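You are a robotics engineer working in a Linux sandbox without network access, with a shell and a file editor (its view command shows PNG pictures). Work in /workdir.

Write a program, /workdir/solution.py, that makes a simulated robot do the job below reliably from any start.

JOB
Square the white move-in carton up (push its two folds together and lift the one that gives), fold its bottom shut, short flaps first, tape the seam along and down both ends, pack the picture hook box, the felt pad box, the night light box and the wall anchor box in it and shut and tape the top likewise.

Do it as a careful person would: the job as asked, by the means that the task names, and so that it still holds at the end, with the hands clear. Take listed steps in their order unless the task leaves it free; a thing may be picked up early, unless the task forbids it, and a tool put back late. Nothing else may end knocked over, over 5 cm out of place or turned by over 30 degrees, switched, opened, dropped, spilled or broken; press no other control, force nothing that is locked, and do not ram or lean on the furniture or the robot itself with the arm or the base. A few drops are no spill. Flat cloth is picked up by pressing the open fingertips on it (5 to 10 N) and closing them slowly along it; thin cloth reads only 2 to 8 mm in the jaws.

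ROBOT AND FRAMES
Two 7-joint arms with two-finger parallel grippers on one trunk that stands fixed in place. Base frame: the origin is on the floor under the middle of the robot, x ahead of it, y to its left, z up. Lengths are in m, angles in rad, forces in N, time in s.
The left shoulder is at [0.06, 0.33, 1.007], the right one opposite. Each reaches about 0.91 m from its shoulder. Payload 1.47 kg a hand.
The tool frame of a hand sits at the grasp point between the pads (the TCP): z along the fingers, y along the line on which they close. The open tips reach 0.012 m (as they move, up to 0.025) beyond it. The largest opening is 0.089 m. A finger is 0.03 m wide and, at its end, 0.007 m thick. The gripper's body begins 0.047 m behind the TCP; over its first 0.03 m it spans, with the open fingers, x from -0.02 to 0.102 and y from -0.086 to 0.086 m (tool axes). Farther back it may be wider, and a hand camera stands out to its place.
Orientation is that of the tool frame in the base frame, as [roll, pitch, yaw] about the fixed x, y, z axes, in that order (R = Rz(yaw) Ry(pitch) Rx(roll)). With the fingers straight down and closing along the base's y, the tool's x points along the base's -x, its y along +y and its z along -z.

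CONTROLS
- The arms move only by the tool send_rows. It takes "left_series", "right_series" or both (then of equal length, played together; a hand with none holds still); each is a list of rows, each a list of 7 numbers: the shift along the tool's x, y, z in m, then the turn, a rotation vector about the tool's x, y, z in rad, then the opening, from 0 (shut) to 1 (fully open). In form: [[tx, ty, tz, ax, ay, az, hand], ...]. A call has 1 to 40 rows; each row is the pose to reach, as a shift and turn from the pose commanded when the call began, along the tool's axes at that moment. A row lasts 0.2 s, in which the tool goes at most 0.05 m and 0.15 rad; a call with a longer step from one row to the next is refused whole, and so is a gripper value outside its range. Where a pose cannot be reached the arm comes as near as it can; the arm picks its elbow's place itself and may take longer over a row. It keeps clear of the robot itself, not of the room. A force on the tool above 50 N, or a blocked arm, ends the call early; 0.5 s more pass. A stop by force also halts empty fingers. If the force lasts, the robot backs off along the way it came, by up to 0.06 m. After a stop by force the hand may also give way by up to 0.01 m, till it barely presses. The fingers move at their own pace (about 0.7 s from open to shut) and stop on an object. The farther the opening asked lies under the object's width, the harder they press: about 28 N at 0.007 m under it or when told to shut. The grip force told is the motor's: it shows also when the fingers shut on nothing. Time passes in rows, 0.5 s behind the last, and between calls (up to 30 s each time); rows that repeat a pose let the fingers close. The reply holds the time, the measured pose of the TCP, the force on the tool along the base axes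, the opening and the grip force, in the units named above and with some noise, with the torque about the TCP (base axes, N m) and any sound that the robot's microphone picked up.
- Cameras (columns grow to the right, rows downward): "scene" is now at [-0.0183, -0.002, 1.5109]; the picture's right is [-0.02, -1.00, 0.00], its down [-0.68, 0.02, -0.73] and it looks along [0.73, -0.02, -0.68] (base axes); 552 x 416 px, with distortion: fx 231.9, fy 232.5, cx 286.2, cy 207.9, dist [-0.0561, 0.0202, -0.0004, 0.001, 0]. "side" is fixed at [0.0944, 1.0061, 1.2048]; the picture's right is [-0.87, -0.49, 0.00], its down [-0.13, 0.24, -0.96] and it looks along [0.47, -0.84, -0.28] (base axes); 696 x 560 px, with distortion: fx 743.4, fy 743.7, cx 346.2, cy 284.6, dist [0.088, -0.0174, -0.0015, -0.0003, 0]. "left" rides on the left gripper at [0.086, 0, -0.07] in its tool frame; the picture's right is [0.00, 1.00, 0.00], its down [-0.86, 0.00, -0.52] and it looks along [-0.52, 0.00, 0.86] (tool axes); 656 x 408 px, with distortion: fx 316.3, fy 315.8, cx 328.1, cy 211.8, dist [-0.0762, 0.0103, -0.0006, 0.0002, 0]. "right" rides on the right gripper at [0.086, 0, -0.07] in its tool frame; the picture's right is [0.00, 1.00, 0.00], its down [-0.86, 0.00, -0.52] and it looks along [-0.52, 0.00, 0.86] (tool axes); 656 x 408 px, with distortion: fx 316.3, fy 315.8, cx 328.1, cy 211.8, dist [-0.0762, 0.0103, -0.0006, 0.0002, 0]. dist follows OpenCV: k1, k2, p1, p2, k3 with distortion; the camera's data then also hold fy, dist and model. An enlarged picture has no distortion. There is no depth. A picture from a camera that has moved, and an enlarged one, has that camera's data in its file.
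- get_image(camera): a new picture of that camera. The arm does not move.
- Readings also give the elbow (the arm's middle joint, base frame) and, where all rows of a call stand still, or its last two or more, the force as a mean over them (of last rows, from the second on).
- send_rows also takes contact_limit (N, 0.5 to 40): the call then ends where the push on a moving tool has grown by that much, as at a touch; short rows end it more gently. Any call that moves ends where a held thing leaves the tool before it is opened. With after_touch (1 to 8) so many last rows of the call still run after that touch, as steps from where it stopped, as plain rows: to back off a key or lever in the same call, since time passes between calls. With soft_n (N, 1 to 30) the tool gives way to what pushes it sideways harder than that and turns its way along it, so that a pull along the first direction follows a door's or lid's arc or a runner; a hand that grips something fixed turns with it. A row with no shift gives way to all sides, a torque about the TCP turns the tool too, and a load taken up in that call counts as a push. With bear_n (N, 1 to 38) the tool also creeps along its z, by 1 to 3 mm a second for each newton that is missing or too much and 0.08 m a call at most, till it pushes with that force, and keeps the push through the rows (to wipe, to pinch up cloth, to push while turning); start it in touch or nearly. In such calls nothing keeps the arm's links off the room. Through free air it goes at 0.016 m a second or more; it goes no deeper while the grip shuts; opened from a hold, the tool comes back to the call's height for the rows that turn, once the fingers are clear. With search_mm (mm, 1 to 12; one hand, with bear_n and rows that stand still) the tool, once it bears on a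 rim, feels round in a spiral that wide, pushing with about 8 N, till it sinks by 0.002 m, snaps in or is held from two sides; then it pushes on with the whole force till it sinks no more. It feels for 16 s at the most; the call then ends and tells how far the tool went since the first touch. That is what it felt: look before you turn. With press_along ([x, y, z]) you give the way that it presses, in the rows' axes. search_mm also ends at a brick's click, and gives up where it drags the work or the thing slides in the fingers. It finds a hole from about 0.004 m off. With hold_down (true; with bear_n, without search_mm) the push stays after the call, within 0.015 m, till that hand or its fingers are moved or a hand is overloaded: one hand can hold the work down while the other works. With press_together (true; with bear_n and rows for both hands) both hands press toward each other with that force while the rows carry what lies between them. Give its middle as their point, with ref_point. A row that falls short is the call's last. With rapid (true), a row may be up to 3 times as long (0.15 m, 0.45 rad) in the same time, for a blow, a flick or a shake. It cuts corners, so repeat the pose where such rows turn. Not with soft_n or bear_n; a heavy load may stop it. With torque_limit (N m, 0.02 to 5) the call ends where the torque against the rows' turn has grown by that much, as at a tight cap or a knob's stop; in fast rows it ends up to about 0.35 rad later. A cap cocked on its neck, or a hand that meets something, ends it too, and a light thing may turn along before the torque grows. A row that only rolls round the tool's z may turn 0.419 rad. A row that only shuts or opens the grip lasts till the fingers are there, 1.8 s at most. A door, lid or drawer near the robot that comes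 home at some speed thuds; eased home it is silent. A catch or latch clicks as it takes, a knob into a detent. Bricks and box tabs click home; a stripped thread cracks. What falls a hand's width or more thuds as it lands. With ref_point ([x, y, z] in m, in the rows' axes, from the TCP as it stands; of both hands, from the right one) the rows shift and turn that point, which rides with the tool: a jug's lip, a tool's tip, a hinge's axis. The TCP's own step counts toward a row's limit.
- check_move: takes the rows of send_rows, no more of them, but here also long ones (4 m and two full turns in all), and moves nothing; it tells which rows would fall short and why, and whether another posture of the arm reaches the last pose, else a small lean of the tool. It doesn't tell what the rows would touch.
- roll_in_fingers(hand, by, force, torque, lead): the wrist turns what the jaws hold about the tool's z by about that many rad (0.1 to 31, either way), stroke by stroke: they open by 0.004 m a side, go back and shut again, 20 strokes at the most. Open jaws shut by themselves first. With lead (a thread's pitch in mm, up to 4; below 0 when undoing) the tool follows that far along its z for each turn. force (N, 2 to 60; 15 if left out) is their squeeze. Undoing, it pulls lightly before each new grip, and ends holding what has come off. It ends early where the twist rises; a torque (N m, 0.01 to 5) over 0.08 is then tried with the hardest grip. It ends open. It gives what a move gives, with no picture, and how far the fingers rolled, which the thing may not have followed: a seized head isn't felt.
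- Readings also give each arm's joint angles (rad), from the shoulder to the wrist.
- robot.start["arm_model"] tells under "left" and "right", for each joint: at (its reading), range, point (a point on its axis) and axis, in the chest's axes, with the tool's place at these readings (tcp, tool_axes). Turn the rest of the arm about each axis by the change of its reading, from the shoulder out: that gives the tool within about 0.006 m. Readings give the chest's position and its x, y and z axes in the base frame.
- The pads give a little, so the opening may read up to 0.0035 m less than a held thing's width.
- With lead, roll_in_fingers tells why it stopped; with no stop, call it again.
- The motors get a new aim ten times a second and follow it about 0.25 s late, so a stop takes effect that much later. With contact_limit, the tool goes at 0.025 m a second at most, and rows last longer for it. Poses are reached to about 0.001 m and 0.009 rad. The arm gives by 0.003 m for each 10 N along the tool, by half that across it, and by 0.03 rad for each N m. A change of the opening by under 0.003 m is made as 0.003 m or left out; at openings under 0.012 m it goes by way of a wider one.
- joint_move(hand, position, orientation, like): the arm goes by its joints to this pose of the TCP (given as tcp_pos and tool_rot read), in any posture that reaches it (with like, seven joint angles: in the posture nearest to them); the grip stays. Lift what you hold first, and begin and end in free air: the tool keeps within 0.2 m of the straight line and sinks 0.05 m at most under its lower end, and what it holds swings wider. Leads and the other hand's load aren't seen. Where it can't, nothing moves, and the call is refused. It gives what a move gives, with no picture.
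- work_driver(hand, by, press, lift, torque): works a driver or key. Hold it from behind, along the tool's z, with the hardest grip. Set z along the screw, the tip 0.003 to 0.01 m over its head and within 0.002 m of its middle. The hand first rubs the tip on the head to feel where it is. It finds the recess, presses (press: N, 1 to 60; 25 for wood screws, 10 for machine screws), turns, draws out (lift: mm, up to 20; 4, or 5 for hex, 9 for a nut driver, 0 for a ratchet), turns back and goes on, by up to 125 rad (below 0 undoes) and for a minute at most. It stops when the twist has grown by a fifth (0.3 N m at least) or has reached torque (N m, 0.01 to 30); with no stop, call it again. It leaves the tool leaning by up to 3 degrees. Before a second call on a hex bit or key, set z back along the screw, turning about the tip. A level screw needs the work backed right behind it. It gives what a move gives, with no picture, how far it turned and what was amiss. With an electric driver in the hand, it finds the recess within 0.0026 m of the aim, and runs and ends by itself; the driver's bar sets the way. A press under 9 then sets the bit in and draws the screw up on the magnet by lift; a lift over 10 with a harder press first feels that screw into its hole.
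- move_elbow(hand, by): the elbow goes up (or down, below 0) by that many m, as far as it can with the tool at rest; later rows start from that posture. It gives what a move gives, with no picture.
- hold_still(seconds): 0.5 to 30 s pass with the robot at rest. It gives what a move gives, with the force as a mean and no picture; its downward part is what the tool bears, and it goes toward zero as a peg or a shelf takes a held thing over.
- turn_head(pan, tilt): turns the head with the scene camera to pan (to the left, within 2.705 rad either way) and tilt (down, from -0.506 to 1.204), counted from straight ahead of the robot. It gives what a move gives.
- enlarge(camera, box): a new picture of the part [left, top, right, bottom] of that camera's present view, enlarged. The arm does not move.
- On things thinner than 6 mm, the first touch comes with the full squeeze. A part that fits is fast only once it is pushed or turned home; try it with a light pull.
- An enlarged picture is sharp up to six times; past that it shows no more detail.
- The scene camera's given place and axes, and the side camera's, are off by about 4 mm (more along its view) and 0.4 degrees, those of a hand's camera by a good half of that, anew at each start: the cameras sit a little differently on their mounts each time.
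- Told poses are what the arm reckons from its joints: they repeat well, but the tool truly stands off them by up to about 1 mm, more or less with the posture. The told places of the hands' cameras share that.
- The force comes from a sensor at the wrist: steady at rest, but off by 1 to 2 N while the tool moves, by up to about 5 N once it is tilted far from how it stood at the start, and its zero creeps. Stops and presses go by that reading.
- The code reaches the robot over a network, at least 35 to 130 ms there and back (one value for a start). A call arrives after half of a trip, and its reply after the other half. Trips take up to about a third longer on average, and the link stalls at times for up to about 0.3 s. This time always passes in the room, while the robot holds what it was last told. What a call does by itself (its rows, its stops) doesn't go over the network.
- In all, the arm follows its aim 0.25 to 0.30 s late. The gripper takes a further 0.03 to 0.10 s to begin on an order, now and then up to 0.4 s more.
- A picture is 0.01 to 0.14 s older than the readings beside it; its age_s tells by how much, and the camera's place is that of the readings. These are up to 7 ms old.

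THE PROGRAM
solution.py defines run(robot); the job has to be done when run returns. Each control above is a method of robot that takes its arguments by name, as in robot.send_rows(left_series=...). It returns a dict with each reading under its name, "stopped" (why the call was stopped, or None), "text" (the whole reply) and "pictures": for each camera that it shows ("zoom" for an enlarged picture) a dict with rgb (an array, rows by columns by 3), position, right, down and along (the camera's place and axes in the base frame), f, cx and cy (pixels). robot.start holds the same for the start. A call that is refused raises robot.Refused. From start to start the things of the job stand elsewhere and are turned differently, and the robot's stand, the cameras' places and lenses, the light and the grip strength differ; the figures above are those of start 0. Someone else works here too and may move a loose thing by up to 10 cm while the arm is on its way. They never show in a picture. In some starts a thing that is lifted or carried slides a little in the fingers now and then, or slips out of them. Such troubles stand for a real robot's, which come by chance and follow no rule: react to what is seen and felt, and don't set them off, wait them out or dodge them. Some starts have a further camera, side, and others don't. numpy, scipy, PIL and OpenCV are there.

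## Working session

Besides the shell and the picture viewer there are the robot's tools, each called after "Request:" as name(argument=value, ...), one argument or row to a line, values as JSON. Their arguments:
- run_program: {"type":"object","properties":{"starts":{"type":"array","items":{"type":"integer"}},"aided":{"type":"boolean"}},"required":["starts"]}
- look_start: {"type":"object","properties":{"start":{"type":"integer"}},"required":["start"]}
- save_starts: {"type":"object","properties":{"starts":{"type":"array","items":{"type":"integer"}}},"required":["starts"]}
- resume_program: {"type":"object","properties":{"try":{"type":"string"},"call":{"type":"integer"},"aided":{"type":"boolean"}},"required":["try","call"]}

Start 0 reads:
clock: 0.0
left_tcp_pos: [0.4318, 0.1676, 1.049]
left_tool_rot: [3.142, 0.0, -3.142]
left_ft_force: [0.0, 0.0, 0.0]
left_wrist_torque: [0.0, 0.0, 0.0]
left_width: 0.0888
left_finger_force: 0.1
left_joint angles: [0.695, -0.258, -0.248, 2.066, -0.065, 1.326, -2.672]
left_elbow: [0.0489, 0.356, 1.3031]
right_tcp_pos: [0.4647, -0.2462, 1.0155]
right_tool_rot: [3.14, 0.0, -3.14]
right_ft_force: [0.0, 0.0, 0.0]
right_wrist_torque: [0.0, 0.0, 0.0]
right_width: 0.0888
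right_finger_force: 0.1
right_joint angles: [1.56, -0.6, -1.094, 2.098, -0.536, 1.377, -2.482]
right_elbow: [0.1049, -0.476, 1.2622]
chest position: [0.0002, -0.0001, 1.0069]
chest axes: [[1.0, -0.0002, 0.0], [0.0002, 1.0, 0.0], [0.0, 0.0, 1.0]]
head pan, tilt: [-0.024, 0.752]
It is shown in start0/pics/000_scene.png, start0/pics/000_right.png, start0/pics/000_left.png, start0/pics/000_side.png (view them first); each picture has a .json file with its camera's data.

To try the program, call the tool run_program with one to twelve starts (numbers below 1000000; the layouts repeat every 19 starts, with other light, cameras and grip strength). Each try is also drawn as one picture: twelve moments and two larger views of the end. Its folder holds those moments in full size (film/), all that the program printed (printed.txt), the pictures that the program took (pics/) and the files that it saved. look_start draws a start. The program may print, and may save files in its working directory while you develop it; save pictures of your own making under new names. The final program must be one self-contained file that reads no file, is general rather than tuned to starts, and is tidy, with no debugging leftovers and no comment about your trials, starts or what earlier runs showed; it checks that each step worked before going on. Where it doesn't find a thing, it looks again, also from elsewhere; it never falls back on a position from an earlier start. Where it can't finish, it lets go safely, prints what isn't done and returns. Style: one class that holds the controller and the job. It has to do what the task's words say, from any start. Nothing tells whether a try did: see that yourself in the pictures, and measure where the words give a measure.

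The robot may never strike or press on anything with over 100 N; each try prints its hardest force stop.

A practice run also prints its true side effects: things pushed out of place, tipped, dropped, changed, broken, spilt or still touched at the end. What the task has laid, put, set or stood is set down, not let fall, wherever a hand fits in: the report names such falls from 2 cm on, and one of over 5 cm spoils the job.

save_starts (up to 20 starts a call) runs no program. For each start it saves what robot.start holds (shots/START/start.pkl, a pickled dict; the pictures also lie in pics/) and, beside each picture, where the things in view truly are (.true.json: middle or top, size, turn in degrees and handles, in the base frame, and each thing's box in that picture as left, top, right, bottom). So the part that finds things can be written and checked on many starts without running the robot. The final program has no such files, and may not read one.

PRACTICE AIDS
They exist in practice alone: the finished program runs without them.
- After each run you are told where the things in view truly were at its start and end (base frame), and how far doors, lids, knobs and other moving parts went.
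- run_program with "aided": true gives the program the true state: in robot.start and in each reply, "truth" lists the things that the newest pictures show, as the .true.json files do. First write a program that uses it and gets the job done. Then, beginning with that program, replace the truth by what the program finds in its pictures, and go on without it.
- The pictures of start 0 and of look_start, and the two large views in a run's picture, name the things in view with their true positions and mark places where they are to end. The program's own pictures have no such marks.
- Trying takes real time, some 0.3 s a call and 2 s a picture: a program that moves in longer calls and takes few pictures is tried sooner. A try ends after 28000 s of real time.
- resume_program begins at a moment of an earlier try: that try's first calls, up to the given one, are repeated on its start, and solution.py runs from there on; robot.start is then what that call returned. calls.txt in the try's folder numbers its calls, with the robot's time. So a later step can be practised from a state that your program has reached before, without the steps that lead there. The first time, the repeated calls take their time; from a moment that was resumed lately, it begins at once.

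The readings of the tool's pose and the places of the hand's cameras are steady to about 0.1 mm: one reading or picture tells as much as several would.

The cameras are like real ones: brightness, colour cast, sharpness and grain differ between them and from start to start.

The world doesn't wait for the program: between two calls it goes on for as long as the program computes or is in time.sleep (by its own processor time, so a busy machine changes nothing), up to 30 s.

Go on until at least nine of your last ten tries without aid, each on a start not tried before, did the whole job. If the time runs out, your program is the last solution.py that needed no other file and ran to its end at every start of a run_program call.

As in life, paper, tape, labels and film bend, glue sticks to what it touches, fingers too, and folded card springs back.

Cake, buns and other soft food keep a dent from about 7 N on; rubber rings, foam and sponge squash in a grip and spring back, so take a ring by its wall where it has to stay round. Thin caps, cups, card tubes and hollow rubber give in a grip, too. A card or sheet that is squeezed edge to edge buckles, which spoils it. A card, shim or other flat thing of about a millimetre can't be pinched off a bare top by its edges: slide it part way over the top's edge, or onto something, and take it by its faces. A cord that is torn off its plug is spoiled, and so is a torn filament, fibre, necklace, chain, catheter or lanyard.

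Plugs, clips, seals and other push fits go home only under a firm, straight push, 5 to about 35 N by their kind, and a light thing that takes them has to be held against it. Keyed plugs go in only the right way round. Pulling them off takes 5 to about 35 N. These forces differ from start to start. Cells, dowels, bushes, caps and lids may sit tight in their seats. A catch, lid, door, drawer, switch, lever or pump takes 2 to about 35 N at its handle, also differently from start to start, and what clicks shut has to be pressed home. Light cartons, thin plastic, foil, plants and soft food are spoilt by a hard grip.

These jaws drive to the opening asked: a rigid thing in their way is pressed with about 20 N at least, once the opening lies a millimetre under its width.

```bash
cd /workdir; ls -laR . | head -60; cat start0/pics/*.json; nproc; free -g; python3 --version
```

```text
.:
total 16
drwxr-xr-x  4 agent agent 4096 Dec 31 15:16 .
drwxr-xr-x 22 root  root  4096 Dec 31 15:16 ..
drwxr-xr-x  2 agent agent 4096 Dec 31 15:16 pics
drwxr-xr-x  3 agent agent 4096 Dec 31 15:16 start0

./pics:
total 8
drwxr-xr-x 2 agent agent 4096 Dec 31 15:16 .
drwxr-xr-x 4 agent agent 4096 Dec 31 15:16 ..

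./start0:
total 12
drwxr-xr-x 3 agent agent 4096 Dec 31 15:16 .
drwxr-xr-x 4 agent agent 4096 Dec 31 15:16 ..
drwxr-xr-x 2 agent agent 4096 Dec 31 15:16 pics

./start0/pics:
total 1760
drwxr-xr-x 2 agent agent   4096 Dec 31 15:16 .
drwxr-xr-x 3 agent agent   4096 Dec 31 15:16 ..
-rw-r--r-- 1 agent agent    274 Jan  1  1970 000_left.json
-rw-r--r-- 1 agent agent 431981 Jan  1  1970 000_left.png
-rw-r--r-- 1 agent agent    275 Jan  1  1970 000_right.json
-rw-r--r-- 1 agent agent 419733 Jan  1  1970 000_right.png
-rw-r--r-- 1 agent agent    278 Jan  1  1970 000_scene.json
-rw-r--r-- 1 agent agent 335124 Jan  1  1970 000_scene.png
-rw-r--r-- 1 agent agent    277 Jan  1  1970 000_side.json
-rw-r--r-- 1 agent agent 584969 Jan  1  1970 000_side.png
{"position": [0.3463, 0.1678, 1.119], "right": [0.0016, 1.0, 0.0008], "down": [0.8564, -0.0018, 0.5164], "along": [0.5164, -0.0001, -0.8564], "f": 316.3, "cx": 328.1, "cy": 211.8, "fy": 315.8, "dist": [-0.0762, 0.0103, -0.0006, 0.0002, 0], "model": "radial", "age_s": 0.026}{"position": [0.379, -0.2463, 1.0861], "right": [-0.0004, 1.0, 0.0027], "down": [0.8562, -0.0011, 0.5165], "along": [0.5165, 0.0024, -0.8562], "f": 316.3, "cx": 328.1, "cy": 211.8, "fy": 315.8, "dist": [-0.0762, 0.0103, -0.0006, 0.0002, 0], "model": "radial", "age_s": 0.024}{"position": [-0.0183, -0.002, 1.5109], "right": [-0.0243, -0.9997, 0.0], "down": [-0.6827, 0.0166, -0.7305], "along": [0.7303, -0.0177, -0.6829], "f": 231.9, "cx": 286.2, "cy": 207.9, "fy": 232.5, "dist": [-0.0561, 0.0202, -0.0004, 0.001, 0], "model": "radial", "age_s": 0.033}{"position": [0.0944, 1.0061, 1.2048], "right": [-0.874, -0.4859, 0.0], "down": [-0.1349, 0.2426, -0.9607], "along": [0.4668, -0.8396, -0.2776], "f": 743.4, "cx": 346.2, "cy": 284.6, "fy": 743.7, "dist": [0.088, -0.0174, -0.0015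, -0.0003, 0], "model": "radial", "age_s": 0.086}2
               total        used        free      shared  buff/cache   available
Mem:               3           0           3           0           0           3
Swap:              0           0           0
Python 3.13.15
```

View /workdir/start0/pics/000_scene.png

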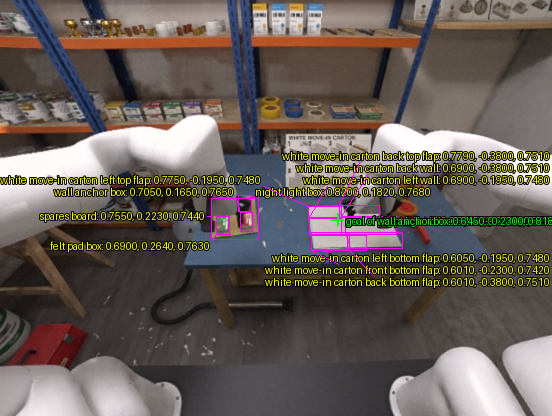

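View /workdir/start0/pics/000_side.png

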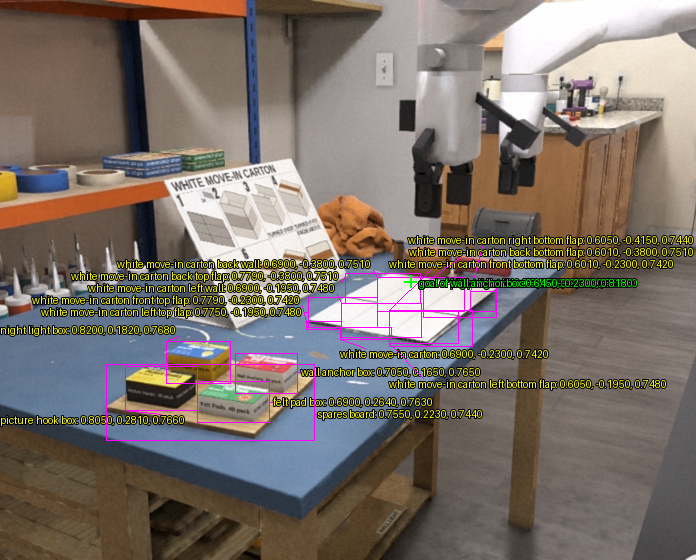

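View /workdir/start0/pics/000_left.png

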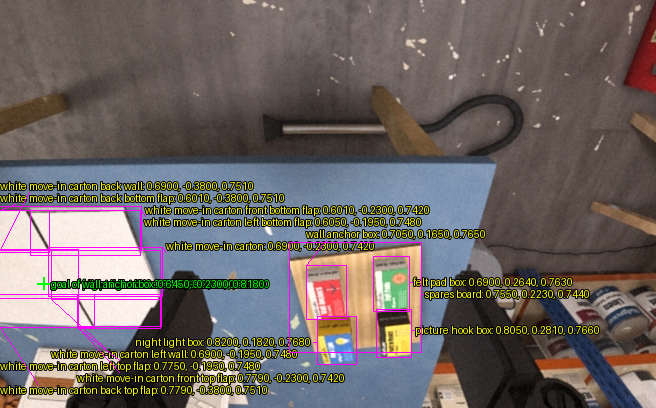

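View /workdir/start0/pics/000_right.png

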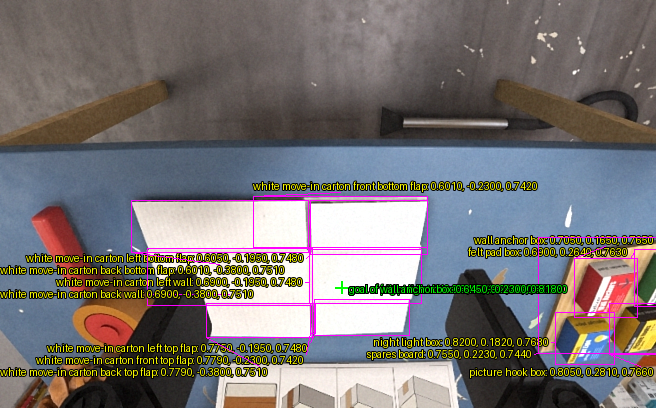

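Request:
save_starts(
  starts=[0,1,2,3,4,5,6,7,8,9,10,11,12,13,14,15,16,17,18],
)

```text
shots/0: start.pkl, pics/000_scene.true.json, pics/000_right.true.json, pics/000_left.true.json, pics/000_side.true.json
shots/1: start.pkl, pics/000_scene.true.json, pics/000_right.true.json, pics/000_left.true.json, pics/000_side.true.json
shots/2: start.pkl, pics/000_scene.true.json, pics/000_right.true.json, pics/000_left.true.json, pics/000_side.true.json
shots/3: start.pkl, pics/000_scene.true.json, pics/000_right.true.json, pics/000_left.true.json, pics/000_side.true.json
shots/4: start.pkl, pics/000_scene.true.json, pics/000_right.true.json, pics/000_left.true.json, pics/000_side.true.json
shots/5: start.pkl, pics/000_scene.true.json, pics/000_right.true.json, pics/000_left.true.json, pics/000_side.true.json
shots/6: start.pkl, pics/000_scene.true.json, pics/000_right.true.json, pics/000_left.true.json, pics/000_side.true.json
shots/7: start.pkl, pics/000_scene.true.json, pics/000_right.true.json, pics/000_left.true.json, pics/000_side.true.json
shots/8: start.pkl, pics/000_scene.true.json, pics/000_right.true.json, pics/000_left.true.json, pics/000_side.true.json
shots/9: start.pkl, pics/000_scene.true.json, pics/000_right.true.json, pics/000_left.true.json, pics/000_side.true.json
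shots/10: start.pkl, pics/000_scene.true.json, pics/000_right.true.json, pics/000_left.true.json, pics/000_side.true.json
shots/11: start.pkl, pics/000_scene.true.json, pics/000_right.true.json, pics/000_left.true.json, pics/000_side.true.json
shots/12: start.pkl, pics/000_scene.true.json, pics/000_right.true.json, pics/000_left.true.json, pics/000_side.true.json
shots/13: start.pkl, pics/000_scene.true.json, pics/000_right.true.json, pics/000_left.true.json, pics/000_side.true.json
shots/14: start.pkl, pics/000_scene.true.json, pics/000_right.true.json, pics/000_left.true.json, pics/000_side.true.json
shots/15: start.pkl, pics/000_scene.true.json, pics/000_right.true.json, pics/000_left.true.json, pics/000_side.true.json
shots/16: start.pkl, pics/000_scene.true.json, pics/000_right.true.json, pics/000_left.true.json, pics/000_side.true.json
shots/17: start.pkl, pics/000_scene.true.json, pics/000_right.true.json, pics/000_left.true.json, pics/000_side.true.json
shots/18: start.pkl, pics/000_scene.true.json, pics/000_right.true.json, pics/000_left.true.json, pics/000_side.true.json
```

```bash
cd /workdir; ls -R shots | head -40; for f in shots/0/pics/*.true.json; do echo $f; cat $f; echo; done
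```

```text
shots:
0
1
10
11
12
13
14
15
16
17
18
2
3
4
5
6
7
8
9

shots/0:
pics
start.pkl

shots/0/pics:
000_left.json
000_left.png
000_left.true.json
000_right.json
000_right.png
000_right.true.json
000_scene.json
000_scene.png
000_scene.true.json
000_side.json
000_side.png
000_side.true.json

shots/1:
shots/0/pics/000_left.true.json
{"time_s": 0.0, "things": [{"name": "white move-in carton", "centre": [0.69, -0.23, 0.742], "size": [0.22, 0.101, 0.004], "yaw": -90.0, "tilt": 0, "foot_top_z": [0.74, 0.743], "box": [48, 247, 162, 296]}, {"name": "picture hook box", "centre": [0.805, 0.281, 0.766], "size": [0.082, 0.052, 0.034], "yaw": -172.0, "tilt": 0, "foot_top_z": [0.749, 0.783], "box": [376, 309, 411, 357]}, {"name": "white move-in carton inside", "top": [0.645, -0.23, 0.818], "size": [0.208, 0.138], "yaw": -90.0}, {"name": "felt pad box", "centre": [0.69, 0.264, 0.763], "size": [0.084, 0.048, 0.028], "yaw": -172.0, "tilt": 0, "foot_top_z": [0.749, 0.777], "box": [373, 256, 409, 311]}, {"name": "night light box", "centre": [0.82, 0.182, 0.768], "size": [0.078, 0.056, 0.038], "yaw": -172.0, "tilt": 0, "foot_top_z": [0.749, 0.787], "box": [317, 316, 356, 364]}, {"name": "wall anchor box", "centre": [0.705, 0.165, 0.765], "size": [0.08, 0.05, 0.033], "yaw": -172.0, "tilt": 0, "foot_top_z": [0.749, 0.782], "box": [306, 265, 346, 319]}, {"name": "white move-in carton left bottom flap", "centre": [0.605, -0.195, 0.748], "handles": [[0.575, -0.219, 0.749]], "moves": "turns", "axis": [0.0, -1.0, 0.03], "pivot": [0.643, -0.195, 0.748], "now": 0.0, "shut_open": [90.0, 0.0], "box": [30, 210, 140, 255]}, {"name": "white move-in carton front bottom flap", "centre": [0.601, -0.23, 0.742], "handles": [[0.571, -0.194, 0.742]], "moves": "turns", "axis": [0.0, 1.0, 0.0], "pivot": [0.639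, -0.23, 0.742], "now": 0.0, "shut_open": [90.0, 0.0], "box": [-7, 206, 141, 250]}, {"name": "white move-in carton back bottom flap", "centre": [0.601, -0.38, 0.751], "handles": [[0.571, -0.416, 0.751]], "moves": "turns", "axis": [0.0, -1.0, 0.0], "pivot": [0.639, -0.38, 0.751], "now": 0.0, "shut_open": [90.0, 0.0], "box": [-19, 210, 49, 252]}, {"name": "white move-in carton right bottom flap", "centre": [0.605, -0.415, 0.744], "handles": [[0.575, -0.391, 0.744]], "moves": "turns", "axis": [0.0, 1.0, -0.03], "pivot": [0.643, -0.415, 0.744], "now": -0.0, "shut_open": [90.0, 0.0]}, {"name": "white move-in carton left wall", "centre": [0.69, -0.195, 0.748], "moves": "turns", "axis": [-1.0, 0.0, 0.0], "pivot": [0.69, -0.27, 0.749], "now": 2.0, "shut_open": [90.0, 0.0], "box": [51, 250, 160, 299]}, {"name": "white move-in carton back wall", "centre": [0.69, -0.38, 0.751], "moves": "turns", "axis": [-1.0, 0.0, 0.0], "pivot": [0.69, -0.49, 0.749], "now": 178.0, "shut_open": [90.0, 0.0], "box": [-19, 249, 78, 298]}, {"name": "white move-in carton left top flap", "centre": [0.775, -0.195, 0.748], "handles": [[0.805, -0.195, 0.748]], "moves": "turns", "axis": [0.0, 1.0, -0.03], "pivot": [0.737, -0.195, 0.748], "now": 0.0, "shut_open": [90.0, 0.0], "box": [78, 294, 160, 328]}, {"name": "white move-in carton front top flap", "centre": [0.779, -0.23, 0.742], "handles": [[0.809, -0.23, 0.742]], "moves": "turns", "axis": [0.0, -1.0, 0.0], "pivot": [0.741, -0.23, 0.742], "now": 0.0, "shut_open": [90.0, 0.0], "box": [77, 294, 161, 326]}, {"name": "white move-in carton back top flap", "centre": [0.779, -0.38, 0.751], "handles": [[0.809, -0.38, 0.751]], "moves": "turns", "axis": [0.0, 1.0, 0.0], "pivot": [0.741, -0.38, 0.751], "now": 0.0, "shut_open": [90.0, 0.0], "box": [-17, 294, 94, 327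]}, {"name": "spares board", "centre": [0.755, 0.223, 0.744], "size": [0.23, 0.2, 0.009], "yaw": -172.0, "tilt": 0, "foot_top_z": [0.74, 0.749], "box": [289, 242, 421, 352]}]}
shots/0/pics/000_right.true.json
{"time_s": 0.0, "things": [{"name": "white move-in carton", "centre": [0.69, -0.23, 0.742], "size": [0.22, 0.101, 0.004], "yaw": -90.0, "tilt": 0, "foot_top_z": [0.74, 0.743]}, {"name": "picture hook box", "centre": [0.805, 0.281, 0.766], "size": [0.082, 0.052, 0.034], "yaw": -172.0, "tilt": 0, "foot_top_z": [0.749, 0.783], "box": [609, 303, 671, 354]}, {"name": "white move-in carton inside", "top": [0.645, -0.23, 0.818], "size": [0.208, 0.138], "yaw": -90.0}, {"name": "felt pad box", "centre": [0.69, 0.264, 0.763], "size": [0.084, 0.048, 0.028], "yaw": -172.0, "tilt": 0, "foot_top_z": [0.749, 0.777], "box": [634, 249, 675, 306]}, {"name": "night light box", "centre": [0.82, 0.182, 0.768], "size": [0.078, 0.056, 0.038], "yaw": -172.0, "tilt": 0, "foot_top_z": [0.749, 0.787], "box": [555, 312, 614, 364]}, {"name": "wall anchor box", "centre": [0.705, 0.165, 0.765], "size": [0.08, 0.05, 0.033], "yaw": -172.0, "tilt": 0, "foot_top_z": [0.749, 0.782], "box": [574, 258, 637, 317]}, {"name": "white move-in carton left bottom flap", "centre": [0.605, -0.195, 0.748], "handles": [[0.575, -0.219, 0.749]], "moves": "turns", "axis": [0.0, -1.0, 0.03], "pivot": [0.643, -0.195, 0.748], "now": 0.0, "shut_open": [90.0, 0.0], "box": [310, 200, 427, 254]}, {"name": "white move-in carton front bottom flap", "centre": [0.601, -0.23, 0.742], "handles": [[0.571, -0.194, 0.742]], "moves": "turns", "axis": [0.0, 1.0, 0.0], "pivot": [0.639, -0.23, 0.742], "now": 0.0, "shut_open": [90.0, 0.0], "box": [253, 196, 427, 247]}, {"name": "white move-in carton back bottom flap", "centre": [0.601, -0.38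, 0.751], "handles": [[0.571, -0.416, 0.751]], "moves": "turns", "axis": [0.0, -1.0, 0.0], "pivot": [0.639, -0.38, 0.751], "now": 0.0, "shut_open": [90.0, 0.0], "box": [131, 200, 308, 252]}, {"name": "white move-in carton right bottom flap", "centre": [0.605, -0.415, 0.744], "handles": [[0.575, -0.391, 0.744]], "moves": "turns", "axis": [0.0, 1.0, -0.03], "pivot": [0.643, -0.415, 0.744], "now": -0.0, "shut_open": [90.0, 0.0]}, {"name": "white move-in carton left wall", "centre": [0.69, -0.195, 0.748], "moves": "turns", "axis": [-1.0, 0.0, 0.0], "pivot": [0.69, -0.27, 0.749], "now": 2.0, "shut_open": [90.0, 0.0], "box": [309, 249, 421, 303]}, {"name": "white move-in carton back wall", "centre": [0.69, -0.38, 0.751], "moves": "turns", "axis": [-1.0, 0.0, 0.0], "pivot": [0.69, -0.49, 0.749], "now": 178.0, "shut_open": [90.0, 0.0], "box": [147, 248, 312, 305]}, {"name": "white move-in carton left top flap", "centre": [0.775, -0.195, 0.748], "handles": [[0.805, -0.195, 0.748]], "moves": "turns", "axis": [0.0, 1.0, -0.03], "pivot": [0.737, -0.195, 0.748], "now": 0.0, "shut_open": [90.0, 0.0], "box": [314, 299, 409, 335]}, {"name": "white move-in carton front top flap", "centre": [0.779, -0.23, 0.742], "handles": [[0.809, -0.23, 0.742]], "moves": "turns", "axis": [0.0, -1.0, 0.0], "pivot": [0.741, -0.23, 0.742], "now": 0.0, "shut_open": [90.0, 0.0], "box": [310, 303, 315, 333]}, {"name": "white move-in carton back top flap", "centre": [0.779, -0.38, 0.751], "handles": [[0.809, -0.38, 0.751]], "moves": "turns", "axis": [0.0, 1.0, 0.0], "pivot": [0.741, -0.38, 0.751], "now": 0.0, "shut_open": [90.0, 0.0], "box": [206, 303, 312, 337]}, {"name": "spares board", "centre": [0.755, 0.223, 0.744], "size": [0.23, 0.2, 0.009], "yaw": -172.0, "tilt": 0, "foot_top_z": [0.74, 0.749], "box":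 [538, 237, 676, 353]}]}
shots/0/pics/000_scene.true.json
{"time_s": 0.0, "things": [{"name": "white move-in carton", "centre": [0.69, -0.23, 0.742], "size": [0.22, 0.101, 0.004], "yaw": -90.0, "tilt": 0, "foot_top_z": [0.74, 0.743]}, {"name": "picture hook box", "centre": [0.805, 0.281, 0.766], "size": [0.082, 0.052, 0.034], "yaw": -172.0, "tilt": 0, "foot_top_z": [0.749, 0.783]}, {"name": "white move-in carton inside", "top": [0.645, -0.23, 0.818], "size": [0.208, 0.138], "yaw": -90.0}, {"name": "felt pad box", "centre": [0.69, 0.264, 0.763], "size": [0.084, 0.048, 0.028], "yaw": -172.0, "tilt": 0, "foot_top_z": [0.749, 0.777], "box": [216, 216, 229, 234]}, {"name": "night light box", "centre": [0.82, 0.182, 0.768], "size": [0.078, 0.056, 0.038], "yaw": -172.0, "tilt": 0, "foot_top_z": [0.749, 0.787], "box": [238, 195, 251, 211]}, {"name": "wall anchor box", "centre": [0.705, 0.165, 0.765], "size": [0.08, 0.05, 0.033], "yaw": -172.0, "tilt": 0, "foot_top_z": [0.749, 0.782], "box": [240, 212, 252, 231]}, {"name": "white move-in carton left bottom flap", "centre": [0.605, -0.195, 0.748], "handles": [[0.575, -0.219, 0.749]], "moves": "turns", "axis": [0.0, -1.0, 0.03], "pivot": [0.643, -0.195, 0.748], "now": 0.0, "shut_open": [90.0, 0.0], "box": [311, 232, 349, 249]}, {"name": "white move-in carton front bottom flap", "centre": [0.601, -0.23, 0.742], "handles": [[0.571, -0.194, 0.742]], "moves": "turns", "axis": [0.0, 1.0, 0.0], "pivot": [0.639, -0.23, 0.742], "now": 0.0, "shut_open": [90.0, 0.0], "box": [311, 235, 366, 250]}, {"name": "white move-in carton back bottom flap", "centre": [0.601, -0.38, 0.751], "handles": [[0.571, -0.416, 0.751]], "moves": "turns", "axis": [0.0, -1.0, 0.0], "pivot": [0.639, -0.38, 0.751], "now": 0.0, "shut_open": [90.0, 0.0], "box": [347, 232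, 402, 248]}, {"name": "white move-in carton right bottom flap", "centre": [0.605, -0.415, 0.744], "handles": [[0.575, -0.391, 0.744]], "moves": "turns", "axis": [0.0, 1.0, -0.03], "pivot": [0.643, -0.415, 0.744], "now": -0.0, "shut_open": [90.0, 0.0]}, {"name": "white move-in carton left wall", "centre": [0.69, -0.195, 0.748], "moves": "turns", "axis": [-1.0, 0.0, 0.0], "pivot": [0.69, -0.27, 0.749], "now": 2.0, "shut_open": [90.0, 0.0], "box": [309, 217, 345, 234]}, {"name": "white move-in carton back wall", "centre": [0.69, -0.38, 0.751], "moves": "turns", "axis": [-1.0, 0.0, 0.0], "pivot": [0.69, -0.49, 0.749], "now": 178.0, "shut_open": [90.0, 0.0], "box": [341, 216, 396, 234]}, {"name": "white move-in carton left top flap", "centre": [0.775, -0.195, 0.748], "handles": [[0.805, -0.195, 0.748]], "moves": "turns", "axis": [0.0, 1.0, -0.03], "pivot": [0.737, -0.195, 0.748], "now": 0.0, "shut_open": [90.0, 0.0], "box": [308, 206, 341, 218]}, {"name": "white move-in carton front top flap", "centre": [0.779, -0.23, 0.742], "handles": [[0.809, -0.23, 0.742]], "moves": "turns", "axis": [0.0, -1.0, 0.0], "pivot": [0.741, -0.23, 0.742], "now": 0.0, "shut_open": [90.0, 0.0]}, {"name": "white move-in carton back top flap", "centre": [0.779, -0.38, 0.751], "handles": [[0.809, -0.38, 0.751]], "moves": "turns", "axis": [0.0, 1.0, 0.0], "pivot": [0.741, -0.38, 0.751], "now": 0.0, "shut_open": [90.0, 0.0], "box": [339, 205, 379, 217]}, {"name": "spares board", "centre": [0.755, 0.223, 0.744], "size": [0.23, 0.2, 0.009], "yaw": -172.0, "tilt": 0, "foot_top_z": [0.74, 0.749], "box": [211, 198, 258, 239]}]}
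shots/0/pics/000_side.true.json
{"time_s": 0.0, "things": [{"name": "white move-in carton", "centre": [0.69, -0.23, 0.742], "size": [0.22, 0.101, 0.004], "yaw": -90.0, "tilt": 0, "foot_top_z": [0.74, 0.743], "box": [340, 327, 391, 339]}, {"name": "picture hook box", "centre": [0.805, 0.281, 0.766], "size": [0.082, 0.052, 0.034], "yaw": -172.0, "tilt": 0, "foot_top_z": [0.749, 0.783], "box": [125, 366, 197, 410]}, {"name": "white move-in carton inside", "top": [0.645, -0.23, 0.818], "size": [0.208, 0.138], "yaw": -90.0}, {"name": "felt pad box", "centre": [0.69, 0.264, 0.763], "size": [0.084, 0.048, 0.028], "yaw": -172.0, "tilt": 0, "foot_top_z": [0.749, 0.777], "box": [197, 381, 269, 422]}, {"name": "night light box", "centre": [0.82, 0.182, 0.768], "size": [0.078, 0.056, 0.038], "yaw": -172.0, "tilt": 0, "foot_top_z": [0.749, 0.787], "box": [166, 341, 230, 383]}, {"name": "wall anchor box", "centre": [0.705, 0.165, 0.765], "size": [0.08, 0.05, 0.033], "yaw": -172.0, "tilt": 0, "foot_top_z": [0.749, 0.782], "box": [235, 353, 297, 393]}, {"name": "white move-in carton left bottom flap", "centre": [0.605, -0.195, 0.748], "handles": [[0.575, -0.219, 0.749]], "moves": "turns", "axis": [0.0, -1.0, 0.03], "pivot": [0.643, -0.195, 0.748], "now": 0.0, "shut_open": [90.0, 0.0], "box": [389, 310, 458, 343]}, {"name": "white move-in carton front bottom flap", "centre": [0.601, -0.23, 0.742], "handles": [[0.571, -0.194, 0.742]], "moves": "turns", "axis": [0.0, 1.0, 0.0], "pivot": [0.639, -0.23, 0.742], "now": 0.0, "shut_open": [90.0, 0.0], "box": [389, 310, 472, 346]}, {"name": "white move-in carton back bottom flap", "centre": [0.601, -0.38, 0.751], "handles": [[0.571, -0.416, 0.751]], "moves": "turns", "axis": [0.0, -1.0, 0.0], "pivot": [0.639, -0.38, 0.751], "now": 0.0, "shut_open":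 [90.0, 0.0], "box": [423, 284, 496, 317]}, {"name": "white move-in carton right bottom flap", "centre": [0.605, -0.415, 0.744], "handles": [[0.575, -0.391, 0.744]], "moves": "turns", "axis": [0.0, 1.0, -0.03], "pivot": [0.643, -0.415, 0.744], "now": -0.0, "shut_open": [90.0, 0.0], "box": [470, 291, 495, 311]}, {"name": "white move-in carton left wall", "centre": [0.69, -0.195, 0.748], "moves": "turns", "axis": [-1.0, 0.0, 0.0], "pivot": [0.69, -0.27, 0.749], "now": 2.0, "shut_open": [90.0, 0.0], "box": [341, 303, 421, 337]}, {"name": "white move-in carton back wall", "centre": [0.69, -0.38, 0.751], "moves": "turns", "axis": [-1.0, 0.0, 0.0], "pivot": [0.69, -0.49, 0.749], "now": 178.0, "shut_open": [90.0, 0.0], "box": [377, 277, 464, 311]}, {"name": "white move-in carton left top flap", "centre": [0.775, -0.195, 0.748], "handles": [[0.805, -0.195, 0.748]], "moves": "turns", "axis": [0.0, 1.0, -0.03], "pivot": [0.737, -0.195, 0.748], "now": 0.0, "shut_open": [90.0, 0.0], "box": [308, 297, 377, 327]}, {"name": "white move-in carton front top flap", "centre": [0.779, -0.23, 0.742], "handles": [[0.809, -0.23, 0.742]], "moves": "turns", "axis": [0.0, -1.0, 0.0], "pivot": [0.741, -0.23, 0.742], "now": 0.0, "shut_open": [90.0, 0.0], "box": [306, 321, 341, 329]}, {"name": "white move-in carton back top flap", "centre": [0.779, -0.38, 0.751], "handles": [[0.809, -0.38, 0.751]], "moves": "turns", "axis": [0.0, 1.0, 0.0], "pivot": [0.741, -0.38, 0.751], "now": 0.0, "shut_open": [90.0, 0.0], "box": [345, 273, 420, 303]}, {"name": "spares board", "centre": [0.755, 0.223, 0.744], "size": [0.23, 0.2, 0.009], "yaw": -172.0, "tilt": 0, "foot_top_z": [0.74, 0.749], "box": [106, 364, 314, 440]}]}
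```

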